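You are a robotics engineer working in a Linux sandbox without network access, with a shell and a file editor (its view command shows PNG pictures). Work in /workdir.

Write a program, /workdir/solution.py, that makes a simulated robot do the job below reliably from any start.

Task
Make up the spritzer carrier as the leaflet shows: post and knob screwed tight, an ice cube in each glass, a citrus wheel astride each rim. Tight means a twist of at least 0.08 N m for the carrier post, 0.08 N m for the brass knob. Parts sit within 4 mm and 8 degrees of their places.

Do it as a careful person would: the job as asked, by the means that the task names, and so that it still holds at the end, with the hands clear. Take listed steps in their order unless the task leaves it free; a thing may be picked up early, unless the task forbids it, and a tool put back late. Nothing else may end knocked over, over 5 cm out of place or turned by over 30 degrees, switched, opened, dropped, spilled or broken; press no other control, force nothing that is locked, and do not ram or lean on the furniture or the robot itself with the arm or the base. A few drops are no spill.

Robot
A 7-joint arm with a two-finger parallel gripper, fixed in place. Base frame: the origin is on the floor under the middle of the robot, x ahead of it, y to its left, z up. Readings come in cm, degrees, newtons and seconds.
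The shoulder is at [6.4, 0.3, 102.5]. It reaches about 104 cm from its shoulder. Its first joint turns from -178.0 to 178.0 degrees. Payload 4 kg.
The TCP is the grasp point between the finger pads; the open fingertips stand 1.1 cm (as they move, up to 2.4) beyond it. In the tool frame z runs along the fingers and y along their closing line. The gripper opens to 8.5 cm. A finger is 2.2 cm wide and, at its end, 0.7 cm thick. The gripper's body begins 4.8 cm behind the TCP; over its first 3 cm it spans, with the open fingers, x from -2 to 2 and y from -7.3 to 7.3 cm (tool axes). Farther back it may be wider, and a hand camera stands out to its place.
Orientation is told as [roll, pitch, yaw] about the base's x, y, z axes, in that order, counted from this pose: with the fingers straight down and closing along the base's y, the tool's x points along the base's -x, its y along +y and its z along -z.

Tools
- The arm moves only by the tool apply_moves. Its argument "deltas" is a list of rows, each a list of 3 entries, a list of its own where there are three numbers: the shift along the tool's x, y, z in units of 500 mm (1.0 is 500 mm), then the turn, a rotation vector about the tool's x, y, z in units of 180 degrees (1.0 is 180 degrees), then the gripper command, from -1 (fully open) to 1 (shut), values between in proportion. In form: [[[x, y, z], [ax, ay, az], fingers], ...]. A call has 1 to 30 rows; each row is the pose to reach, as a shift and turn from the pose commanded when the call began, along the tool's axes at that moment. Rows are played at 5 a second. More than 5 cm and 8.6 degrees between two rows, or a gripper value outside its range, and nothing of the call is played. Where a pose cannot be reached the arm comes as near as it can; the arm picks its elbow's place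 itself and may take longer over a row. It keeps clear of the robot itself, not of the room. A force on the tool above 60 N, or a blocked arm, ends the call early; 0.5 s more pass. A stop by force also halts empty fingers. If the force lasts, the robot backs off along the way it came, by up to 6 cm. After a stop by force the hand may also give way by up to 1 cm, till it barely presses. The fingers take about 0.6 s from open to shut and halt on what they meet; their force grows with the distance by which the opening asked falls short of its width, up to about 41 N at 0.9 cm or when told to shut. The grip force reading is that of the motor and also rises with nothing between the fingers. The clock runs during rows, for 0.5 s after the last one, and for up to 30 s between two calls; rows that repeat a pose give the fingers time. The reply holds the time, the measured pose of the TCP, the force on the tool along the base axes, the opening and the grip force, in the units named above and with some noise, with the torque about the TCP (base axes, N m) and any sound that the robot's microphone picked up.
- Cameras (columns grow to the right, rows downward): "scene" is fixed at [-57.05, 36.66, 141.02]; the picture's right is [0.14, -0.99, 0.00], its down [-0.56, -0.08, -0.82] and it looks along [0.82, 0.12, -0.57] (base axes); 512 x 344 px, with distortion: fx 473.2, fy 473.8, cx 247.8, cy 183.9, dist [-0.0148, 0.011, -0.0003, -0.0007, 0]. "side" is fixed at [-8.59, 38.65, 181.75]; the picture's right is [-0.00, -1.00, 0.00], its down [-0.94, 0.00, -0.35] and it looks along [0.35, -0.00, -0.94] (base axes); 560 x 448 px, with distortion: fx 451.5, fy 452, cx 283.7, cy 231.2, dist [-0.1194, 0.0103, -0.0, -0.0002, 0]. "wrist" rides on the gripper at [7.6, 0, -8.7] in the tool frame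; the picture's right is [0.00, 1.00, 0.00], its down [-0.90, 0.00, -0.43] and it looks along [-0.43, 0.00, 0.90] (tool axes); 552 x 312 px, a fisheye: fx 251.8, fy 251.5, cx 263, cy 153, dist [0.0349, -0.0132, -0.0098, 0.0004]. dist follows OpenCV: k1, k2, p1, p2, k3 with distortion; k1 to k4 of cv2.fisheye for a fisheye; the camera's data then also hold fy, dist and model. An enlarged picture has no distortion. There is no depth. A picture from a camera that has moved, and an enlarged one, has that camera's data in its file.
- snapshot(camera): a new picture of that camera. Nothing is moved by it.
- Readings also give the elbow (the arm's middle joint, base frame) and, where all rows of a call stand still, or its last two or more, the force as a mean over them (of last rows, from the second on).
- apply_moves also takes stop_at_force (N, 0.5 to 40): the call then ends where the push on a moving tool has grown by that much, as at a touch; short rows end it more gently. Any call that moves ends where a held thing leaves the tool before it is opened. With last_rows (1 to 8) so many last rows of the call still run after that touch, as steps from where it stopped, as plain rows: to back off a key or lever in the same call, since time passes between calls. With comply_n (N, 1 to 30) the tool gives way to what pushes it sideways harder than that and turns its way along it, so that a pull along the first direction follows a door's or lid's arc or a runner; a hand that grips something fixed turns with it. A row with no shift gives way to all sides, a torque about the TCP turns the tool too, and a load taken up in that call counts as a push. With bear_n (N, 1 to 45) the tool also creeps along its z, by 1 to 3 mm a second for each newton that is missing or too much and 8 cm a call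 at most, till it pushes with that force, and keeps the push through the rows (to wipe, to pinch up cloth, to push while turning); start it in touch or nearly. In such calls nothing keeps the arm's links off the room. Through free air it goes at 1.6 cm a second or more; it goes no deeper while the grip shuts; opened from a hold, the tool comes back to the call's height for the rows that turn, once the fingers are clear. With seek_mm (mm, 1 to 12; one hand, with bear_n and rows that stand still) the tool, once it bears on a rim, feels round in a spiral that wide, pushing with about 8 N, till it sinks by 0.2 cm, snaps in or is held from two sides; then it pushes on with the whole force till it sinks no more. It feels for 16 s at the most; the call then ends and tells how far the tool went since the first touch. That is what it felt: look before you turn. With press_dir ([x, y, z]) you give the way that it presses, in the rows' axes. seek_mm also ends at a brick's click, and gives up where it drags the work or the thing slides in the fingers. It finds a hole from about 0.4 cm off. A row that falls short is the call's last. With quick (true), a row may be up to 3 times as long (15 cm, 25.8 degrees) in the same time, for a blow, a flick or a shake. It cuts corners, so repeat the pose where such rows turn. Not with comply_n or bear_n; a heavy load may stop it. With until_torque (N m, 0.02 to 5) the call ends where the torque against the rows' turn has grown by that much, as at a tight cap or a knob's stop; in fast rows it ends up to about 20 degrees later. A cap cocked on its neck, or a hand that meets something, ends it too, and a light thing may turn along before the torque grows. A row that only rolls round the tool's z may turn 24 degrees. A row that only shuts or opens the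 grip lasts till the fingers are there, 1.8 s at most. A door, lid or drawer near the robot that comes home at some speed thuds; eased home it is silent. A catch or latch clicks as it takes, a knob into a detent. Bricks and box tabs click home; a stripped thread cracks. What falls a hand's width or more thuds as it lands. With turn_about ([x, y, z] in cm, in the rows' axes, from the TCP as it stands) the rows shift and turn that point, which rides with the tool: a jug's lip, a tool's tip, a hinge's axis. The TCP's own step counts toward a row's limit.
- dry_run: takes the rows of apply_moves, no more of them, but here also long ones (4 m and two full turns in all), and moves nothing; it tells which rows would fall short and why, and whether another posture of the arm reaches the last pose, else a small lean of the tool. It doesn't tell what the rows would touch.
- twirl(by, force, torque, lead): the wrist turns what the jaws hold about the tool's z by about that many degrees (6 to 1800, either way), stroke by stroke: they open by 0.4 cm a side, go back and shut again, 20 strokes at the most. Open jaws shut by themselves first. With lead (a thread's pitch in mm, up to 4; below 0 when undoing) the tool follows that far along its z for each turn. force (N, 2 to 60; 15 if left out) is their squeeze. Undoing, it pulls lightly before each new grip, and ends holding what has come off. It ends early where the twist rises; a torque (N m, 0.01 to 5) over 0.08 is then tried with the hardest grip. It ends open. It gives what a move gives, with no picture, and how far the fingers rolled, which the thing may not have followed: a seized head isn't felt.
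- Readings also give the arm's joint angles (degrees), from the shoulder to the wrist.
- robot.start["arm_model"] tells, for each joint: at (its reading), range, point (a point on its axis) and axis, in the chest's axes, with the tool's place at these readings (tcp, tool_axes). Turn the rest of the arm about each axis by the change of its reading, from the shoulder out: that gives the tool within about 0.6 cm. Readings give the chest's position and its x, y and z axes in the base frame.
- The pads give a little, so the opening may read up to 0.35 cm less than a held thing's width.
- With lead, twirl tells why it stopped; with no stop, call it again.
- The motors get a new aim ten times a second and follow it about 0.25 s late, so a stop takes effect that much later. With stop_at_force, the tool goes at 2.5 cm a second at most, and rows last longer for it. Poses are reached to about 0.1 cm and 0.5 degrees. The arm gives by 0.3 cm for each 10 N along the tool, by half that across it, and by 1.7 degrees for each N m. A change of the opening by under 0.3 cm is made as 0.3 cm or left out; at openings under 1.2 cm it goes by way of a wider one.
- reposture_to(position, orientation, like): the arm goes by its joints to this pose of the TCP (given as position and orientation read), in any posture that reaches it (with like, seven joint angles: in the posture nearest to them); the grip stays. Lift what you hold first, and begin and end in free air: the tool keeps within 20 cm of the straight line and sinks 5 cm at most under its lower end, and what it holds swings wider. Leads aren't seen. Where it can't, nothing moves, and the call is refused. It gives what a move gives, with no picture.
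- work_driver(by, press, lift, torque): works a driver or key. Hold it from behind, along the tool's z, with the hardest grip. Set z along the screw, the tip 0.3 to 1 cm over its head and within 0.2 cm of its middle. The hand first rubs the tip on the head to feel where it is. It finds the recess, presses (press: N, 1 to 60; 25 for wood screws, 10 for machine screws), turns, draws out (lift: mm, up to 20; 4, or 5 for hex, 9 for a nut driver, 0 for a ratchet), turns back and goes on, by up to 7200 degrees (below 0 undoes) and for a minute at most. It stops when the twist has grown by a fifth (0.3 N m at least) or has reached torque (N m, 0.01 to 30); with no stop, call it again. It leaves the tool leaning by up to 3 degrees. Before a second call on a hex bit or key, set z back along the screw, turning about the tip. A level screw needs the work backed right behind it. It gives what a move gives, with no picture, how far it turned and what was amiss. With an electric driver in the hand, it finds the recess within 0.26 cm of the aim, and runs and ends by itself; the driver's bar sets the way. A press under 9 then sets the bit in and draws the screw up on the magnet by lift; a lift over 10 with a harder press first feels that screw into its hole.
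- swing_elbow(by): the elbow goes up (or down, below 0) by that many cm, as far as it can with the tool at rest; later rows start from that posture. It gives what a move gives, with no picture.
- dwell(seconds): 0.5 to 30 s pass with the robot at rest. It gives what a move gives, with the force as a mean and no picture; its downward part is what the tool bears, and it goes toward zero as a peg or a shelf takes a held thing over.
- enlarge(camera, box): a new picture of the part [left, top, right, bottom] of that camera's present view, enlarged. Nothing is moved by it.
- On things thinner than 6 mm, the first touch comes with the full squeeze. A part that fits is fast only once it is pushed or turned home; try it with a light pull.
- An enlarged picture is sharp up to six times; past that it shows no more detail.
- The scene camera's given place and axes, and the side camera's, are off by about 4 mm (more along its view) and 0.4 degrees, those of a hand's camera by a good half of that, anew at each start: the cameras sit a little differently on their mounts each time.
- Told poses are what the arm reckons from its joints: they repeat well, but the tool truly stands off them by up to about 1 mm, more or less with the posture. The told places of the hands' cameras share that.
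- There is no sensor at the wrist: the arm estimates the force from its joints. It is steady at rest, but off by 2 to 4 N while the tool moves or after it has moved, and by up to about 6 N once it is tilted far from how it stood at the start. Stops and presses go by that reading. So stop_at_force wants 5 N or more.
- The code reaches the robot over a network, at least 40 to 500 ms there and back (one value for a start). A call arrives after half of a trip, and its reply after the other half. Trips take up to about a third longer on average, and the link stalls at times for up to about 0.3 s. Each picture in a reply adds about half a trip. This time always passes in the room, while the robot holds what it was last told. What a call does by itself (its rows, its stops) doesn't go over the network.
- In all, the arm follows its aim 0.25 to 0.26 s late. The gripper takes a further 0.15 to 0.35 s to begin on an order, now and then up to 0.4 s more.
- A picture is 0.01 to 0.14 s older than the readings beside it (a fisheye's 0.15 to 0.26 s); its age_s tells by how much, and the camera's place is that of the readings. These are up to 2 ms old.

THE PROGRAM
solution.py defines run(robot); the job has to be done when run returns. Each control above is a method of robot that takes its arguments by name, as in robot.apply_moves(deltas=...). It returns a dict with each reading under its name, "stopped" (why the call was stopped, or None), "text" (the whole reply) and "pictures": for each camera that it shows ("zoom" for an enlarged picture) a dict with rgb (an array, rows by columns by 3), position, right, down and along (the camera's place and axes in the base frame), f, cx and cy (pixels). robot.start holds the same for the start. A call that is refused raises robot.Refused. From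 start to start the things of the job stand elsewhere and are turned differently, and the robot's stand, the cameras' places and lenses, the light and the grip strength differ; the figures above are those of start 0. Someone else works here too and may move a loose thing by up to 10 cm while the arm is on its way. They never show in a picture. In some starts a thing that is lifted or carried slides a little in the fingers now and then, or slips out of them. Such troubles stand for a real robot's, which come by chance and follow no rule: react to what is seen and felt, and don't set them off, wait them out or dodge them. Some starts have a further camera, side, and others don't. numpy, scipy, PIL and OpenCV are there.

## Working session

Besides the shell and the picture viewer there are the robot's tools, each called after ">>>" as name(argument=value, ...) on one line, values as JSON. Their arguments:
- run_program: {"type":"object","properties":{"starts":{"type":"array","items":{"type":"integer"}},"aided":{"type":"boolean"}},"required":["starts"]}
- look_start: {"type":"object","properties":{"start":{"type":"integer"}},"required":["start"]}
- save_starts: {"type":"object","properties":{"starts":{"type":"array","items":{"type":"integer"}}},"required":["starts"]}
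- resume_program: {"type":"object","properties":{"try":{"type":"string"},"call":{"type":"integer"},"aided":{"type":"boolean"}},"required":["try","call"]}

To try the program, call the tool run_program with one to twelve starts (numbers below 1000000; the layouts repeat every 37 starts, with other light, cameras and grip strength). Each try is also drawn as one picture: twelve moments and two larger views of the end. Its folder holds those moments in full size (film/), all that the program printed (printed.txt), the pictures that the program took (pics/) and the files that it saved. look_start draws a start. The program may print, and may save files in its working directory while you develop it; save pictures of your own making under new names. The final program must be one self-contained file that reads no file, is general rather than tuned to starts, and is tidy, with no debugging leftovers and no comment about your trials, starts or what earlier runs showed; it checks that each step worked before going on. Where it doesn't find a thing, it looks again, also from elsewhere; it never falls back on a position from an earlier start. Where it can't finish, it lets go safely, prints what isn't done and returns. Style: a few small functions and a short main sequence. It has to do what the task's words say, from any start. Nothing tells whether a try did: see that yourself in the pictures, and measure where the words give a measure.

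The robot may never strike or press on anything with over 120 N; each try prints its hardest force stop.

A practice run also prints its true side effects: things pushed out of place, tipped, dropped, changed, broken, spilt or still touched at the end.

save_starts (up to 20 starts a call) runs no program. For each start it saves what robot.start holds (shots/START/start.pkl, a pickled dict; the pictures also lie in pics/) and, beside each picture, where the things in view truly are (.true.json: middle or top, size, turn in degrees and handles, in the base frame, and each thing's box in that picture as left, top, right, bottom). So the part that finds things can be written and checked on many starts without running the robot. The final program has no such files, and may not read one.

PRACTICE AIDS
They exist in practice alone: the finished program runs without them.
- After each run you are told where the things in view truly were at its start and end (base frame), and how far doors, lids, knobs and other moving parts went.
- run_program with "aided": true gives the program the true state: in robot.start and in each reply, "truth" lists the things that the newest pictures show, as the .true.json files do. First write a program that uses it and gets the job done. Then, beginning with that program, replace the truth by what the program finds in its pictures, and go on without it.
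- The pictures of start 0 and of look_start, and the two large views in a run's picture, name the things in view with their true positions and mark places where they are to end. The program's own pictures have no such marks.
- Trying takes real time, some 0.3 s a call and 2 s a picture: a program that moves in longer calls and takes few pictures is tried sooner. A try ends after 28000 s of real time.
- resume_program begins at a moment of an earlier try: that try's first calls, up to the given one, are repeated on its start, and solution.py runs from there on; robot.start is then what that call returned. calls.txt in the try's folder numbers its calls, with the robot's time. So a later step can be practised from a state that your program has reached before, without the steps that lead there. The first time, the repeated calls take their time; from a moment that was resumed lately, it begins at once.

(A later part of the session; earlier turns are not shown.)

```bash
cd /workdir; cat src/g_job.py
```

```text
# ---------------------------------------------------------------- the job

# Ice is crushed unless the fingers stop just short of its width; inside a glass they have little room to open.
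ICE_GRIP, ICE_RELEASE = 2.68, 3.0
# How far above its place a thing first meets it, how low it is brought, and below what height it is seated.
Entry = namedtuple("Entry", "meets lowest seated")
ENTRY = {"post": Entry(CARRIER_STUD, 0.1, 0.72), "knob": Entry(POST_STUD, 0.5, 1.3),
         "glass": Entry(DECK - POCKET_FLOOR, -0.2, 0.6), "cube": Entry(GLASS_HEIGHT - GLASS_FLOOR, 5.25, 6.1),
         "wheel": Entry(3.1, 0.05, 0.6)}
PATIENCE = 6


class Job:
    def __init__(self, robot):
        self.arm = Arm(robot)
        self.scene = Scene(self.arm)
        self.held, self.grasp, self.in_hand = None, None, None
        self.ice_tilt = 13.0

    # -- choosing

    def goal(self, place):
        """The pose in which the thing is let go."""
        return raised(self.scene.target(place), ENTRY["cube"].lowest * (place.kind == "cube"))

    def space_for(self, thing, place):
        """The obstacles to a thing's move: all but the thing, what it rests on and the glass that takes it."""
        support = thing.look is LOOKS[thing.kind] and SUPPORTS.get(thing.kind)
        goal = self.goal(place)[:2, 3]
        return self.scene.space(lambda other: other is thing or other.kind == support or (
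            thing.kind in SUPPORTS and other.kind == "glass" and norm(other.pose[:2, 3] - goal) < 4))

    def plan(self, thing, source, place):
        return plan_move(self.space_for(thing, place), thing.kind, source, self.goal(place), self.scene.area)

    def choose(self, place):
        """The loose thing that is easiest to bring to the place, and the plan for it."""
        things = [thing for thing in self.scene.loose if (thing.kind, thing.flavour) == (place.kind, place.flavour)]
        if not things:
            raise Trouble(f"no {place.name} was found")
        best = None, NO_PLAN
        for thing in sorted(things, key=lambda thing: abs(norm(thing.middle - self.arm.shoulder) - 55)):
            best = min(best, (thing, self.plan(thing, thing.pose, place)), key=lambda item: item[1].cost)
            if best[1].cost < 0.5:
                break
        return best if best[0] else self.make_room(things[0], place)

    def make_room(self, wanted, place):
        """A plan that shifts a thing which is hard to get at, or else one of its neighbours."""
        def suits(spot):
            if thing is wanted:
                return self.plan(wanted, spot, place).grasp
            return norm(spot[:3, 3] - wanted.middle) > 20

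        for thing in sorted(self.scene.loose, key=lambda thing: norm(thing.middle - wanted.middle)):
            if norm(thing.middle - wanted.middle) < 18 and any(thing.look is look for look in ON_TABLE[thing.kind]):
                space = self.scene.space(lambda other: other is thing)
                plan = plan_shift(space, thing.kind, thing.pose, self.scene.area, thing.look.rest, suits)
                if plan.grasp:
                    return thing, plan
        raise Trouble(f"the {place.name} is out of reach")

    # -- taking

    def close_on(self, thing, plan):
        arm, grasp = self.arm, plan.grasp
        if not grasp:
            raise Trouble(f"the {thing.kind} is out of reach")
        thing.pose, arm.gap = plan.source, OPEN
        arm.travel(thing.pose @ grasp.tool @ shift(z=-STAND_OFF), self.scene.space())
        self.scene.sight(thing)
        arm.gap = grasp.loose
        arm.move(thing.pose @ grasp.tool @ shift(z=-STAND_OFF + 1.5))
        if arm.feel(thing.pose @ grasp.tool) > 0.4:
            raise Trouble(f"something is in the way of the {thing.kind}")
        self.held, self.grasp, self.in_hand = thing, grasp, inv(arm.at) @ thing.pose
        self.in_hand[1, 3] = 0
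        arm.grip(ICE_GRIP if thing.kind == "cube" else 0)
        self.scene.loose = [other for other in self.scene.loose if other is not thing]
        arm.load = apply(self.in_hand, SKINS[thing.kind])
        self.check_grip()

    def take(self, thing, plan):
        self.close_on(thing, plan)
        self.arm.follow([self.arm.lifted(self.arm.aim, h) for h in np.arange(0.5, 5, 0.75)])
        self.check_grip()

    def check_grip(self):
        if not -0.45 < self.arm.reply["finger_gap"] - self.grasp.width < 0.3:
            raise Trouble(f"the {self.held.kind} is not in the fingers")

    def measure_held(self, view):
        """See how the thing lies in the fingers now, as it may have slid down or tilted."""
        arm, kind = self.arm, self.held.kind
        pinch = apply(arm.at, [0, 0, finger_tip(self.grasp.width) - self.grasp.bite])
        pivot = shift(*pinch) @ turn("z", bearing(arm.at[:, 1]) - 90)
        spread = {"post": (0.12, 0.03, 0.5, 0.2, 1, 0.2), "glass": (0.1, 0.03, 0.5, 0.2, 1.5, 0.2)
                  }.get(kind, (0.06, 0.03, 0.4, 0.2, 0.5, 0.2))
        pose, share = None, 0.0
        for sunk in (0, 0.6, 1.2, 1.8):
            found = fit(OUTLINES[kind], [view], raised(arm.at @ self.in_hand, -sunk), spread, 0.6, pivot)
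            if found[1] > share + 0.1:
                pose, share = found
        if share < LIKELY:
            raise Trouble(f"the {kind} has slid in the fingers")
        self.in_hand = inv(arm.at) @ pose
        arm.load = apply(self.in_hand, SKINS[kind])

    # -- putting down

    def tool_for(self, pose):
        return pose @ inv(self.in_hand)

    def held_parts(self):
        return [apply(self.arm.at @ self.in_hand, part) for part in SHAPES[self.held.kind]]

    def let_go(self, gap=None):
        self.arm.grip(gap or self.grasp.loose)
        self.held, self.arm.load = None, None

    def withdraw(self):
        self.arm.play([self.arm.lifted(self.arm.aim, h) for h in (0.5, 1.5, 3, 5, 7, 9, 9)])

    def set_aside(self, pose):
        """Put the held thing down, by feel alone if its lie in the fingers cannot be seen."""
        arm, thing = self.arm, self.held
        arm.travel(arm.lifted(self.tool_for(pose), 4), self.scene.space())
        with suppress(Trouble):
            self.measure_held(self.look_at_held())
        arm.feel(self.tool_for(raised(pose, -0.15)), 0.3)
        self.let_go()
        thing.pose = pose
        self.scene.loose.append(thing)
        self.withdraw()

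    def look_at_held(self):
        return self.scene.look(np.vstack(self.held_parts()))

    def line_up(self, place, spin):
        """Bring the held thing just over its place, by what the camera sees of both."""
        arm, scene, kind = self.arm, self.scene, place.kind

        def over(height):
            return self.tool_for(raised(scene.target(place) @ spin, ENTRY[kind].meets + height))

        arm.travel(over(2.5), scene.space())
        self.check_grip()
        scene.track_carrier([arm.picture(scene.carrier.points)], self.held_parts(), slack=0.5)
        if kind in STUDS:
            view = scene.look(np.vstack(self.held_parts() + [apply(scene.carrier.pose, STUDS[kind])]))
            self.measure_held(view)
            pose, share = fit([Outline([STUDS[kind]], "yellow", 0.6)], [view], scene.carrier.pose, (0.1, 0.1, 0, 0, 0, 0), 0.3)
            if share > LIKELY:
                scene.carrier.pose = pose
        else:
            self.measure_held(self.look_at_held())
        arm.move(over(0.6), 1.0)

    def lower(self, place, spin):
        """Lower the held thing till it rests, feeling for the way in if need be; tells whether it is seated."""
        target, entry = self.scene.target(place) @ spin, ENTRY[place.kind]

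        def seated():
            return (self.arm.at @ self.in_hand)[2, 3] - target[2, 3] < entry.seated

        self.arm.feel(self.tool_for(raised(target, entry.lowest)), 0.2)
        if place.kind in ("post", "glass") and not seated():
            self.arm.seek()
        return seated()

    def put(self, place, spin):
        """Put the held thing into its place; the knob is turned a little, till its thread has taken."""
        arm, kind = self.arm, place.kind
        if kind == "knob":
            spin = inv(self.scene.target(place)) @ self.wound_up(self.scene.target(place))
        for _ in range(3):
            self.line_up(place, spin)
            if self.lower(place, spin):
                break
        else:
            raise Trouble(f"the {kind} does not go into its place")
        if kind == "knob":
            arm.play([arm.aim @ turn("z", angle) for angle in (90, 180)], bear_n=5)
        self.let_go({"post": FROM_ABOVE["post"].loose, "cube": ICE_RELEASE}.get(kind))
        place.filled = True
        self.withdraw()

    # -- screwing

    def wound_up(self, pose):
        """The pose turned so that the wrist, holding the thing from above, has room for a long stroke."""
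        return shift(*pose[:3, 3]) @ turn("z", bearing(pose[:3, 3] - self.arm.shoulder) + 80)

    def screw(self, place):
        arm, grasp = self.arm, FROM_ABOVE[place.kind]
        tool = self.wound_up(raised(self.scene.target(place), ENTRY[place.kind].meets / 3)) @ grasp.tool
        arm.gap = grasp.loose
        arm.travel(raised(tool, 6), self.scene.space())
        if arm.feel(tool) > 0.4:
            raise Trouble(f"the {place.kind} does not stand on its stud")
        for _ in range(6):
            place.done = arm.twirl()
            if place.done:
                return self.withdraw()
            arm.follow(arm.between(arm.aim, self.wound_up(arm.at) @ hand(0)))
            arm.raise_elbow()
        raise Trouble(f"the {place.kind} does not get tight")

    # -- correcting

    def glass_round(self, place, motions):
        """The place of the glass that holds this cube, that glass, and a plan to handle it."""
        seat = next(other for other in self.scene.places if (other.kind, other.pocket) == ("glass", place.pocket))
        glass = Thing("glass", self.scene.target(seat), LOOKS["glass"])
        space = self.scene.space(lambda other: norm(other.pose[:2, 3] - glass.pose[:2, 3]) < 4)
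        return seat, glass, plan_handling(space, glass.pose, motions)

    def turn_ice(self, place):
        """Turn the glass in its pocket till the cube is square with the carrier."""
        target = self.scene.target(place)
        twist = -difference(target, place.seen)[5]
        turns = [target @ turn("z", share * twist) @ inv(target) for share in (0.5, 1)]
        _, glass, plan = self.glass_round(place, turns + [raised(turns[-1], height) for height in (3, 8)])
        self.close_on(glass, plan)
        self.arm.move(self.tool_for(self.arm.aim @ self.in_hand @ turn("z", twist)))
        self.let_go()
        self.withdraw()

    def shake_ice(self, place):
        """Tilt the glass almost till the cube slides, and jerk it back to the middle, some 3 mm at a time."""
        arm, scene = self.arm, self.scene
        slide = (scene.target(place) - place.seen)[:3, 3]
        hinge = shift(*apply(scene.target(place), 10 * UP)) @ turn("z", bearing(slide))

        def tilted(share, jerk=0.0):
            return hinge @ shift(jerk) @ turn("y", share * self.ice_tilt) @ inv(hinge)

        seat, glass, plan = self.glass_round(place, [tilted(1, 0.7) @ shift(z=4.25)])
        self.take(glass, plan)
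        jerks = [tilted(1, 0.7), tilted(1), tilted(1)] * max(round(norm(slide) / 0.3), 1)
        motions = [tilted(share) for share in (0.4, 0.75, 0.95, 1, 1)] + jerks + [tilted(share) for share in (0.8, 0.4, 0)]
        arm.follow([motion @ arm.aim for motion in motions])
        self.put(seat, inv(scene.target(seat)) @ plan.target)
        self.check(place)
        left = (scene.target(place) - place.seen)[:3, 3] @ slide / (slide @ slide)
        self.ice_tilt += 2 * np.clip(left, -1, 1)

    def reseat(self, place):
        thing, place.filled = Thing(place.kind, place.seen, LOOKS[place.kind]), False
        thing.flavour = place.flavour
        self.carry(thing, self.plan(thing, thing.pose, place), place)

    def correct(self, place):
        """Put right a thing that does not sit true; ice may bounce as it lands in its glass."""
        place.corrections += 1
        off = difference(self.scene.target(place), place.seen)
        if place.kind != "cube":
            self.reseat(place)
        elif norm(off[:3]) < 0.28:
            self.turn_ice(place)
        else:
            self.shake_ice(place)

    # -- one step

    def carry(self, thing, plan, place):
        """Take the thing to its place, or to the spot on the way there that the plan names."""
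        goal = self.goal(place)
        self.take(thing, plan)
        spin = inv(goal) @ plan.target
        if norm(spin[:3, 3]) < 0.01:
            self.put(place, spin)
        else:
            self.set_aside(plan.target)
            thing.look = min(ON_TABLE[thing.kind], key=lambda look: abs(look.rest[2, 2] - thing.pose[2, 2]))

    def bring(self, place):
        for _ in range(6):
            self.carry(*self.choose(place), place)
            if place.filled:
                return
        raise Trouble(f"the {place.name} could not be brought within reach")

    def check(self, place):
        self.scene.inspect([place])
        if not place.filled:
            raise Trouble(f"the {place.name} is not in its place")

    def fill(self, place):
        self.scene.begun.add(place.kind)
        for _ in range(6):
            if not place.filled:
                self.bring(place)
            elif place.kind in STUDS:
                self.screw(place)
            else:
                self.correct(place)
            self.check(place)
            if place.done:
                return
        raise Trouble(f"the {place.name} does not sit true")

    def next_place(self):
        """The leaflet's order; within a step the far side of the carrier comes first."""
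        scene, order = self.scene, list(ENTRY)
        return min(scene.undone(), key=lambda p: (order.index(p.kind), -norm(scene.target(p)[:3, 3] - self.arm.shoulder)))

    def holding(self):
        return self.arm.load is not None and self.arm.reply["finger_gap"] > 0.4

    def recover(self):
        """Get clear after a trouble. What is still held goes back to where it came from, or else straight down."""
        arm = self.arm
        with suppress(Trouble, arm.robot.Refused):
            if self.holding():
                self.withdraw()
                self.set_aside(self.held.pose)
        with suppress(Trouble, arm.robot.Refused):
            if self.holding():
                arm.feel(raised(arm.aim, TABLE - lowest(arm.aim, arm.gap, arm.load)))
                self.let_go()
        with suppress(Trouble, arm.robot.Refused):
            self.held, arm.load = None, None
            self.withdraw()
            arm.grip(OPEN)

    def stand_clear(self):
        with suppress(Trouble, self.arm.robot.Refused):
            self.arm.play(self.arm.column(self.arm.aim, max(SURVEY_HEIGHT - self.arm.aim[2, 3], 0)))


def run(robot):
    job, setbacks = Job(robot), Counter()
    scene = job.scene
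    while scene.undone() and setbacks[len(scene.undone())] < PATIENCE:
        try:
            scene.survey()
            while scene.undone():
                job.fill(job.next_place())
            scene.inspect(scene.places)
        except (Trouble, robot.Refused) as trouble:
            print(f"Looking again: {trouble}.")
            job.recover()
        setbacks[len(scene.undone())] += 1
    job.stand_clear()
    undone = ", ".join(place.name for place in scene.undone())
    print(f"Not done: {undone}." if undone else "The carrier is made up.")
```

```bash
cd /workdir; cat src/d_plan.py src/e_arm.py
```

```text
# ---------------------------------------------------------------- reach and clearance

class Kinematics:
    """The arm in its elbow-up posture."""
    LOW = np.array([-100, 0, -1, 16, -150, 18, -162])
    HIGH = np.array([110, 120, 1, 140, 150, 113, 162])

    def __init__(self, start):
        points = np.array(start["arm_model"]["point"])
        self.shoulder = np.array(start["chest position"]) + [points[0, 0], points[0, 1], points[1, 2]]
        self.upper, self.fore = norm(points[3] - points[1]), norm(points[5] - points[3])
        self.hand = norm(start["arm_model"]["tcp"] - points[5])

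    def wrist(self, pose):
        return pose[:3, 3] - self.hand * pose[:3, 2] - self.shoulder

    def joints(self, pose):
        wrist = self.wrist(pose)
        span = np.clip(norm(wrist), 15, self.upper + self.fore - 1e-3)
        q1, q2 = bearing(wrist), angle_between(wrist, UP) - corner(self.upper, span, self.fore)
        q4 = 180 - corner(self.upper, self.fore, span)
        m = (turn("z", q1) @ turn("y", q2 + q4)).T[:3, :3] @ pose[:3, :3]
        return np.array([q1, q2, 0, q4, -bearing(m[:, 2]), angle_between(m[:, 2], UP), -bearing([m[2, 0], -m[2, 1]])])

    def forearm(self, q):
        return (shift(*self.shoulder) @ turn("z", q[0]) @ turn("y", q[1]) @ shift(z=self.upper)
                @ turn("y", q[3]) @ shift(z=self.fore))

    def pose(self, q):
        return self.forearm(q) @ turn("z", -q[4]) @ turn("y", q[5]) @ turn("z", 180 - q[6]) @ shift(z=self.hand)

    def strain(self, pose):
        """Zero for an easy posture, more near a joint's limit, infinite beyond it."""
        q = self.joints(pose)
        room = np.delete(np.minimum(q - self.LOW, self.HIGH - q), 2)
        return np.inf if room.min() < 0 else (np.maximum(1 - room / [10, 12, 8, 20, 8, 25], 0) ** 2).sum()

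    def lifted(self, pose, height):
        """The pose raised, and drawn in toward the robot as far as the arm's length demands."""
        pose = raised(pose, height)
        wrist = self.wrist(pose)
        reach = np.sqrt(max((self.upper + self.fore - 1.0) ** 2 - wrist[2] ** 2, 0))
        return shift(*(min(reach - norm(wrist[:2]), 0) * heading(bearing(wrist)))) @ pose

    def column(self, pose, height):
        """The pose and those above it, a row apart; the hand leans away where a joint is at its end."""
        above = [self.lifted(pose, h) for h in np.linspace(0, height, max(int(height / 2.5 + 1.9), 1))[1:]]
        low, high = np.minimum(self.LOW, self.joints(pose)), np.maximum(self.HIGH, self.joints(pose))
        return [pose] + [self.pose(np.clip(self.joints(p), low, high)) for p in above]

    def between(self, start, goal):
        """Poses from start to goal along a straight line in the joints, each a row apart."""
        a, b = self.joints(start), self.joints(goal)
        fine = [self.pose(a + (b - a) * t) for t in np.linspace(0, 1, 9)]
        steps = abs(np.array([difference(p, q) for p, q in zip(fine, fine[1:])]))
        count = int(8 * max(norm(steps[:, :3], axis=1).max() / 4, norm(steps[:, 3:], axis=1).max() / 7)) + 1
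        return [self.pose(a + (b - a) * k / count) for k in range(1, count)] + [goal]


@cache
def hand_boxes(gap):
    """The hand's half at y > 0 as boxes (x, y and z ranges) in the tool frame."""
    y, z = gap / 2, finger_tip(gap)
    link = np.linspace((y + 3.1, z - 4.6), (6.1 + 0.08 * gap, -5.8 - 0.28 * gap), 4)
    return np.array([[(-1.1, 1.1), (y, y + 0.7), (z - 3.8, z)],
                     [(-0.8, 0.8), (y, y + 1.3), (z - 3.8, z - 0.7)],
                     [(-2.0, 2.0), (y, y + 2.0), (-8.3, z - 3.7)],
                     *([(-1.4, 1.4), (y, out), (low - 1.4, low)] for out, low in link),
                     [(-2.0, 2.0), (-4.0, 4.0), (-10.0, -6.0)],
                     [(-5.6, -3.3), (-1.8, 1.8), (-12.0, -8.2)],
                     [(3.5, 9.8), (-1.6, 1.6), (-12.3, -8.3)],
                     [(3.5, 7.7), (-4.6, 4.6), (-17.5, -13.5)]])


def box_distance(points, boxes):
    beyond = abs(points[:, None] - boxes.mean(axis=2)) - np.ptp(boxes, axis=2) / 2
    return (norm(np.maximum(beyond, 0), axis=2) + np.minimum(beyond.max(axis=2), 0)).min(initial=np.inf)


def rod_distance(points, radius, low, high):
    beyond = np.c_[np.hypot(points[:, 0], points[:, 1]) - radius, np.maximum(low - points[:, 2], points[:, 2] - high)]
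    return (norm(np.maximum(beyond, 0), axis=1) + np.minimum(beyond.max(axis=1), 0)).min(initial=np.inf)


def skin(parts, spacing):
    """Points spread over the surface of a shape."""
    points = []
    for part in parts:
        for triangle in part[ConvexHull(part).simplices]:
            n = int(norm(triangle - np.roll(triangle, 1, axis=0), axis=1).max() / spacing) + 1
            points.append(np.array([(i, j, n - i - j) for i in range(n + 1) for j in range(n + 1 - i)]) / n @ triangle)
    points = np.vstack(points)
    return points[np.unique(np.round(points / spacing), axis=0, return_index=True)[1]]


SKINS = {kind: skin(parts, {"leaflet": 2.0, "carrier": 1.2, "dish": 1.2}.get(kind, 0.7)) for kind, parts in SHAPES.items()}


class Space:
    """What stands on the table, as the arm has to keep clear of it."""

    def __init__(self, kinematics, things):
        self.arm = kinematics
        self.points = np.vstack([apply(thing.pose, SKINS[thing.kind]) for thing in things])
        self.tree = KDTree(self.points)

    def clearance(self, pose, gap, load=None):
        """The least distance of hand, forearm and load (points in the tool frame) from the things."""
        points = apply(inv(pose), self.points)
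        tall = self.points[self.points[:, 2] > TABLE + 12]
        least = min(rod_distance(points, 3.75, -14, -8.3), rod_distance(points, 4.7, -self.arm.hand - 5, -14),
                    rod_distance(apply(inv(self.arm.forearm(self.arm.joints(pose))), tall), 6.5, -self.arm.fore, 5))
        points = points[norm(points - [0, 0, -4], axis=1) < 21]
        if load is not None:
            least = min(least, self.tree.query(apply(pose, load), distance_upper_bound=4)[0].min() - 0.5)
        points[:, 1] = abs(points[:, 1])
        return min(least, box_distance(points, hand_boxes(gap)))

    def cost(self, poses, gap, load=None):
        """How ill the hand fits at these poses, of which the first is the lowest; infinite where it doesn't."""
        strain = max(self.arm.strain(pose) for pose in poses)
        if strain == np.inf or lowest(poses[0], gap) < TABLE + 0.15:
            return np.inf
        least = min(self.clearance(pose, gap, load if k > 1 else None) for k, pose in enumerate(poses))
        return np.inf if least < 0.25 else strain + 2 * max(1 / least - 0.4, 0)

    def route(self, start, goal, gap, load=None):
        """The poses that lead up and over the things, and those that lead down again. A load is carried low."""
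        routes = []
        for level in (10.5, 13, 16.5) * (load is not None) + (21.5, 26, 31):
            up, down = (self.arm.column(pose, TABLE + level - lowest(pose, gap, load)) for pose in (start, goal))
            over = self.arm.between(up[-1], down[-1])
            room = min(min(self.clearance(pose, gap, load), lowest(pose, gap, load) - TABLE - 7) for pose in over)
            routes.append((room, up[1:] + over, down[-2::-1]))
            if room > 2.5:
                break
        room, over, down = max(routes, key=lambda route: route[0])
        if room < 0.8:
            raise Trouble("no clear way for the arm")
        return over, down


def lowest(pose, gap, load=None):
    corners = np.vstack([box(*ranges) for ranges in hand_boxes(gap)])
    points = [corners, corners * [1, -1, 1], rings((4.7, -14), (4.7, -36), n=12)] + ([] if load is None else [load])
    return apply(pose, np.vstack(points))[:, 2].min()


# ---------------------------------------------------------------- grasps

class Grasp(namedtuple("Grasp", "height bite width loose lean cost final twist", defaults=(0, 0, True, 0))):
    """A way to hold a thing: where on its axis, how far the finger tips reach past that, its width there,
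    the opening that frees it, and the fingers' lean against its axis and twist about it. Only a final
    grasp puts a thing into its place; the others serve to set it up or bring it within reach."""

    @property
    def tool(self):
        """The tool's pose in the thing's frame."""
        return shift(z=self.height) @ hand(self.twist, self.lean) @ shift(z=self.bite - finger_tip(self.width))


def leaning(height, bite, width, loose, leans, **more):
    return [Grasp(height, bite, width, loose, lean, min(abs(lean) / 12, 3), **more) for lean in leans]


def across_flat_wheel(lean):
    """The fingers span the wheel, with their lower corners just off the table and a little past the hub."""
    sin, cos = abs(np.sin(np.radians(lean))), np.cos(np.radians(lean))
    bite = (0.2 - 1.1 * cos) / sin
    return Grasp(bite * cos - 0.8 * sin, bite, 4.76, 5.8, lean, 3, False, 90)


FROM_ABOVE = {"post": Grasp(11.0, 1.7, 2.54, 4.6), "knob": Grasp(2.2, 1.2, 3.74, 5.6)}
GRASPS = {
    "post": [Grasp(height, bite, width, width + 1.1, lean * sign, cost, final=sign < 0)
             for height, bite, width, cost, leans in ((6.5, 0.5, 1.76, 0, (50, 60, 42, 70, 80, 90)),
                                                      (10.8, 0.5, 2.54, 1, (50, 70, 90)), (4.2, 0.5, 1.76, 1, (70, 90)),
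                                                      (6.5, 0.25, 1.76, 2, (90,)))
             for lean in leans for sign in (1, -1)] + [FROM_ABOVE["post"]],
    "knob": [FROM_ABOVE["knob"]] + leaning(2.2, 0.7, 3.74, 4.8, (10, 20, 30, 40, 55, 70, -40, -55, -70), final=False),
    "glass": leaning(6.7, 1.7, 5.8, 7.6, (0, 5, 10, 20, 30, 40))
             + leaning(5.8, 1.0, 5.8, 7.0, (55, 70, 88, -55, -70, -88), final=False),
    "cube": leaning(2.35, 0.45, 2.8, 4.2, (0, 5, -5, 10, -10, 16)),
    "wheel": leaning(1.6, 0.6, 0.8, 2.6, (0, 5, 10, -8, 16, -16, 22)) + leaning(1.2, 0.5, 0.8, 2.6, (55, -55), final=False)
             + [across_flat_wheel(lean) for lean in (50, -50, 62, -62, 74, -74, 90, -90)],
}
SYMMETRY = {"carrier": 90, "post": 10, "knob": 15, "glass": 15, "cube": 90, "wheel": 180}
STAND_OFF, DETOUR_COST, GOOD_ENOUGH = 9.0, 1.0, 4.0
Plan = namedtuple("Plan", "cost grasp source target")
NO_PLAN = Plan(np.inf, None, None, None)


def best_spin(space, kind, pose, grasp, picking=False):
    """Of the thing's turns about its axis that make no difference, the one that suits the grasp best."""
    load = apply(inv(grasp.tool), SKINS[kind])
    best = np.inf, None
    for spin in range(0, 360, SYMMETRY[kind]):
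        spun = pose @ turn("z", spin)
        tool = spun @ grasp.tool
        slant = (angle_between(tool[:3, 2], -UP) / 45) ** 2 + 3 * abs(tool[2, 1])
        if slant + space.arm.strain(tool) < best[0]:
            poses = [tool] + [space.arm.lifted(tool, h) for h in (3, 7, 12, 18)]
            cost = space.cost(poses, grasp.loose, load)
            if picking and slant + cost < best[0]:
                cost = max(cost, space.cost([tool @ shift(z=-d) for d in (2, 5, STAND_OFF)], grasp.loose))
            best = min(best, (slant + cost, spun), key=lambda item: item[0])
    return best


def free_spots(space, kind, area, rest, yaws):
    """Resting poses inside the area's outline that leave room round the thing, handiest first."""
    grid = level_grid(area.mean(axis=0), 50, 0.0, 2.0).reshape(-1, 3)
    grid = grid[outside(area, grid) < -3]
    plan_view, spots = KDTree(space.points[:, :2]), []
    for point in grid:
        outward = point - space.arm.shoulder
        for yaw in yaws:
            pose = shift(*point[:2], TABLE) @ turn("z", bearing(-outward) + yaw) @ rest
            room = plan_view.query(apply(pose, SKINS[kind][::5])[:, :2])[0].min()
            if room > 1.5:
                spots.append((min(room, 7) - abs(norm(outward[:2]) - 56) / 5 - abs(wrap(yaw)) / 120, pose))
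    chosen = []
    for _, pose in sorted(spots, key=lambda spot: -spot[0]):
        if not any(norm(pose[:3, 3] - other[:3, 3]) < 5 and near(pose, other, 5, 25) for other in chosen):
            chosen.append(pose)
            yield pose


def rank_grasps(space, kind, pose, grasps, picking=False):
    """The grasps that fit a thing at this pose, as (cost, grasp, its pose for that grasp), cheapest first."""
    ranked = [(cost + grasp.cost, grasp, spun) for grasp in grasps
              for cost, spun in [best_spin(space, kind, pose, grasp, picking)] if cost < np.inf]
    return sorted(ranked, key=lambda item: item[0])


def plan_leg(space, kind, picks, target):
    """The cheapest of the ranked picks that also puts the thing down at the target."""
    best = NO_PLAN
    for cost, grasp, source in picks:
        if cost < best.cost:
            more, spun = best_spin(space, kind, target, grasp)
            best = min(best, Plan(cost + more, grasp, source, spun), key=lambda plan: plan.cost)
    return best


def plan_move(space, kind, source, target, area):
    """The next leg of a thing's way to the target: straight there, or to a spot where it is taken anew."""
    picks = rank_grasps(space, kind, source, GRASPS[kind], picking=True)
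    best = plan_leg(space, kind, [pick for pick in picks if pick[1].final], target)
    if not picks or best.cost < (np.inf if kind in ("cube", "wheel") else GOOD_ENOUGH):
        return best
    places = rank_grasps(space, kind, target, [grasp for grasp in GRASPS[kind] if grasp.final])[:5]
    yaws = (0, 35, -35, 70, -70) if kind in ("post", "wheel") else (0,)
    for spot in islice(free_spots(space, kind, area, ON_TABLE[kind][0].rest, yaws), 40 if places else 0):
        rest = DETOUR_COST + min(cost + best_spin(space, kind, spot, grasp, True)[0] for cost, grasp, _ in places)
        if rest + picks[0][0] < best.cost:
            first = plan_leg(space, kind, picks[:5], spot)
            best = min(best, first._replace(cost=first.cost + rest), key=lambda plan: plan.cost)
        if best.cost < DETOUR_COST + places[0][0] + picks[0][0] + 2:
            break
    return best


def plan_shift(space, kind, source, area, rest, suits):
    """A plan that lays a thing down, resting as it does now, at a free spot that suits."""
    picks = rank_grasps(space, kind, source, GRASPS[kind], picking=True)[:5]
    yaws = range(0, 360, 45) if rest[2, 2] < 0.9 else (0,)
    for spot in islice(free_spots(space, kind, area, rest, yaws), 24 if picks else 0):
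        plan = plan_leg(space, kind, picks, spot)
        if plan.grasp and suits(spot):
            return plan
    return NO_PLAN


def plan_handling(space, glass, motions):
    """The cheapest grasp on a standing glass that leaves the hand room for these motions."""
    motions = [shift(z=height) for height in (0, 3, 8)] + motions
    plans = [Plan(grasp.cost + space.cost([motion @ spun @ grasp.tool for motion in motions], grasp.loose), grasp, spun, spun)
             for grasp in GRASPS["glass"][:4] for spun in (glass @ turn("z", spin) for spin in range(0, 360, 15))]
    return min([NO_PLAN] + plans, key=lambda plan: plan.cost)


# ---------------------------------------------------------------- the arm

OPEN, DOWNWARD = 8.5, np.diag([-1.0, 1.0, -1.0])
WIDE_VIEW = (0.21, 0.0, 0.74, 0.8)
FELL_SHORT = "the arm fell short"


class Arm(Kinematics):
    """Moves the tool and takes pictures. The load is the skin of what it holds, in the tool frame."""

    def __init__(self, robot):
        super().__init__(robot.start)
        self.robot, self.gap, self.load = robot, OPEN, None
        self.note(robot.start)
        self.lens = robot.start["pictures"]["wrist"]
        self.camera = inv(self.at) @ camera_pose(self.lens)

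    def note(self, reply, aim=None):
        """Keep the measured pose, and the commanded one that the next rows count from."""
        self.reply, self.at = reply, shift(*reply["position"])
        self.at[:3, :3] = Rotation.from_euler("xyz", reply["orientation"], degrees=True).as_matrix() @ DOWNWARD
        reached = aim is not None and not reply.get("stopped") and near(aim, self.at, 0.3, 1.0)
        self.aim = aim @ nudge(0.3 * difference(aim, self.at)) if reached else self.at

    def play(self, poses, stride=4.5, **options):
        """Run through the poses in rows of at most the stride; returns why the motion was stopped, or None."""
        poses = [row for a, b in zip([self.aim] + poses, poses) for row in straight(a, b, stride)]
        for first in range(0, len(poses), 30):
            part = poses[first:first + 30]
            steps = [difference(self.aim, pose) for pose in part]
            fingers = float(np.clip(1 - 2 * self.gap / OPEN, -1, 1))
            rows = [[(step[:3] / 50).tolist(), (step[3:] / 180).tolist(), fingers] for step in steps]
            self.note(self.robot.apply_moves(deltas=rows, **options), part[-1])
            if "left the tool" in (self.reply["stopped"] or ""):
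                self.load = None
                raise Trouble("the thing has slipped from the fingers")
            if self.reply["stopped"] or not near(self.at, part[-1], 2.0, 5.0):
                return self.reply["stopped"] or FELL_SHORT

    def follow(self, poses, stride=4.5):
        """Move through free air and make sure of arriving."""
        stopped = self.play(poses + poses[-1:], stride)
        if stopped or not near(self.at, poses[-1], 0.35, 1.5):
            raise Trouble(stopped or FELL_SHORT)

    def move(self, goal, stride=3.0):
        self.follow([goal], stride)

    def feel(self, goal, stride=0.5):
        """Move toward the goal till something is touched; returns how far short of it the tool stands."""
        for _ in range(3):
            before = self.at
            if not self.play([goal], stride, stop_at_force=6) or near(before, self.at, 0.3, 5):
                break
        return norm(self.at[:3, 3] - goal[:3, 3])

    def seek(self):
        """Press down and feel round for a hole."""
        self.play([self.aim] * 3, bear_n=8, seek_mm=6, press_dir=(-self.aim[2, :3]).tolist())

    def reposture(self, goal):
        """Go to the goal by the joints, ending in the elbow-up posture."""
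        angles = Rotation.from_matrix(goal[:3, :3] @ DOWNWARD).as_euler("xyz", degrees=True)
        self.note(self.robot.reposture_to(position=goal[:3, 3].tolist(), orientation=angles.tolist(),
                                          like=self.joints(goal).tolist()), goal)

    def raise_elbow(self):
        """Undo the elbow's drift to the side, with the tool at rest."""
        if abs(self.reply["joint angles"][2]) > 40:
            self.note(self.robot.swing_elbow(by=30), self.aim)

    def cross(self, goal, space):
        """Go up and over the things till above the goal; returns the poses that lead down to it."""
        for _ in range(3):
            over, down = space.route(self.aim, goal, self.gap, self.load)
            stopped = self.play(over + over[-1:])
            if stopped not in (None, FELL_SHORT):
                break
            self.raise_elbow()
            if not stopped:
                return down
        raise Trouble(stopped)

    def travel(self, goal, space):
        if near(self.aim, goal, 3, 8):
            self.move(goal, 1.0)
        elif down := self.cross(goal, space):
            self.follow(down)

    def twirl(self):
        """Screw the thing between the fingers on by two turns; tells whether it has become tight."""
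        self.note(self.robot.twirl(by=720, force=30, torque=0.2, lead=1.25))
        self.gap = self.reply["finger_gap"]
        return "rose to the torque" in (self.reply["stopped"] or "")

    def grip(self, gap):
        """Set the fingers and return their opening."""
        self.gap = gap
        self.play([self.aim] * 5)
        return self.reply["finger_gap"]

    def picture(self, points=None):
        """An enlarged picture round the points, or a wide one of all that the fingers leave in view."""
        size = np.array(self.lens["rgb"].shape[1::-1])
        low, high = size * WIDE_VIEW[:2], size * WIDE_VIEW[2:]
        if points is not None:
            rays = apply(inv(self.at @ self.camera), points)
            aside = norm(rays[:, :2], axis=1, keepdims=True) + 1e-9
            pixels = self.lens["f"] * np.arctan2(aside, rays[:, 2:]) * rays[:, :2] / aside
            middle = (pixels.min(axis=0) + pixels.max(axis=0)) / 2 + [self.lens["cx"], self.lens["cy"]]
            half = np.clip(np.ptp(pixels, axis=0).max() / 2 + 10, 40, size[1] / 2 - 6)
            middle = np.clip(middle, half, size - half)
            low, high = middle - half, middle + half
        picture = self.robot.enlarge(camera="wrist", box=[int(v) for v in (*low, *high)])["pictures"]["zoom"]
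        return dict(picture, fingers=[apply(self.at, part) for part in finger_shape(self.reply["finger_gap"])])
```

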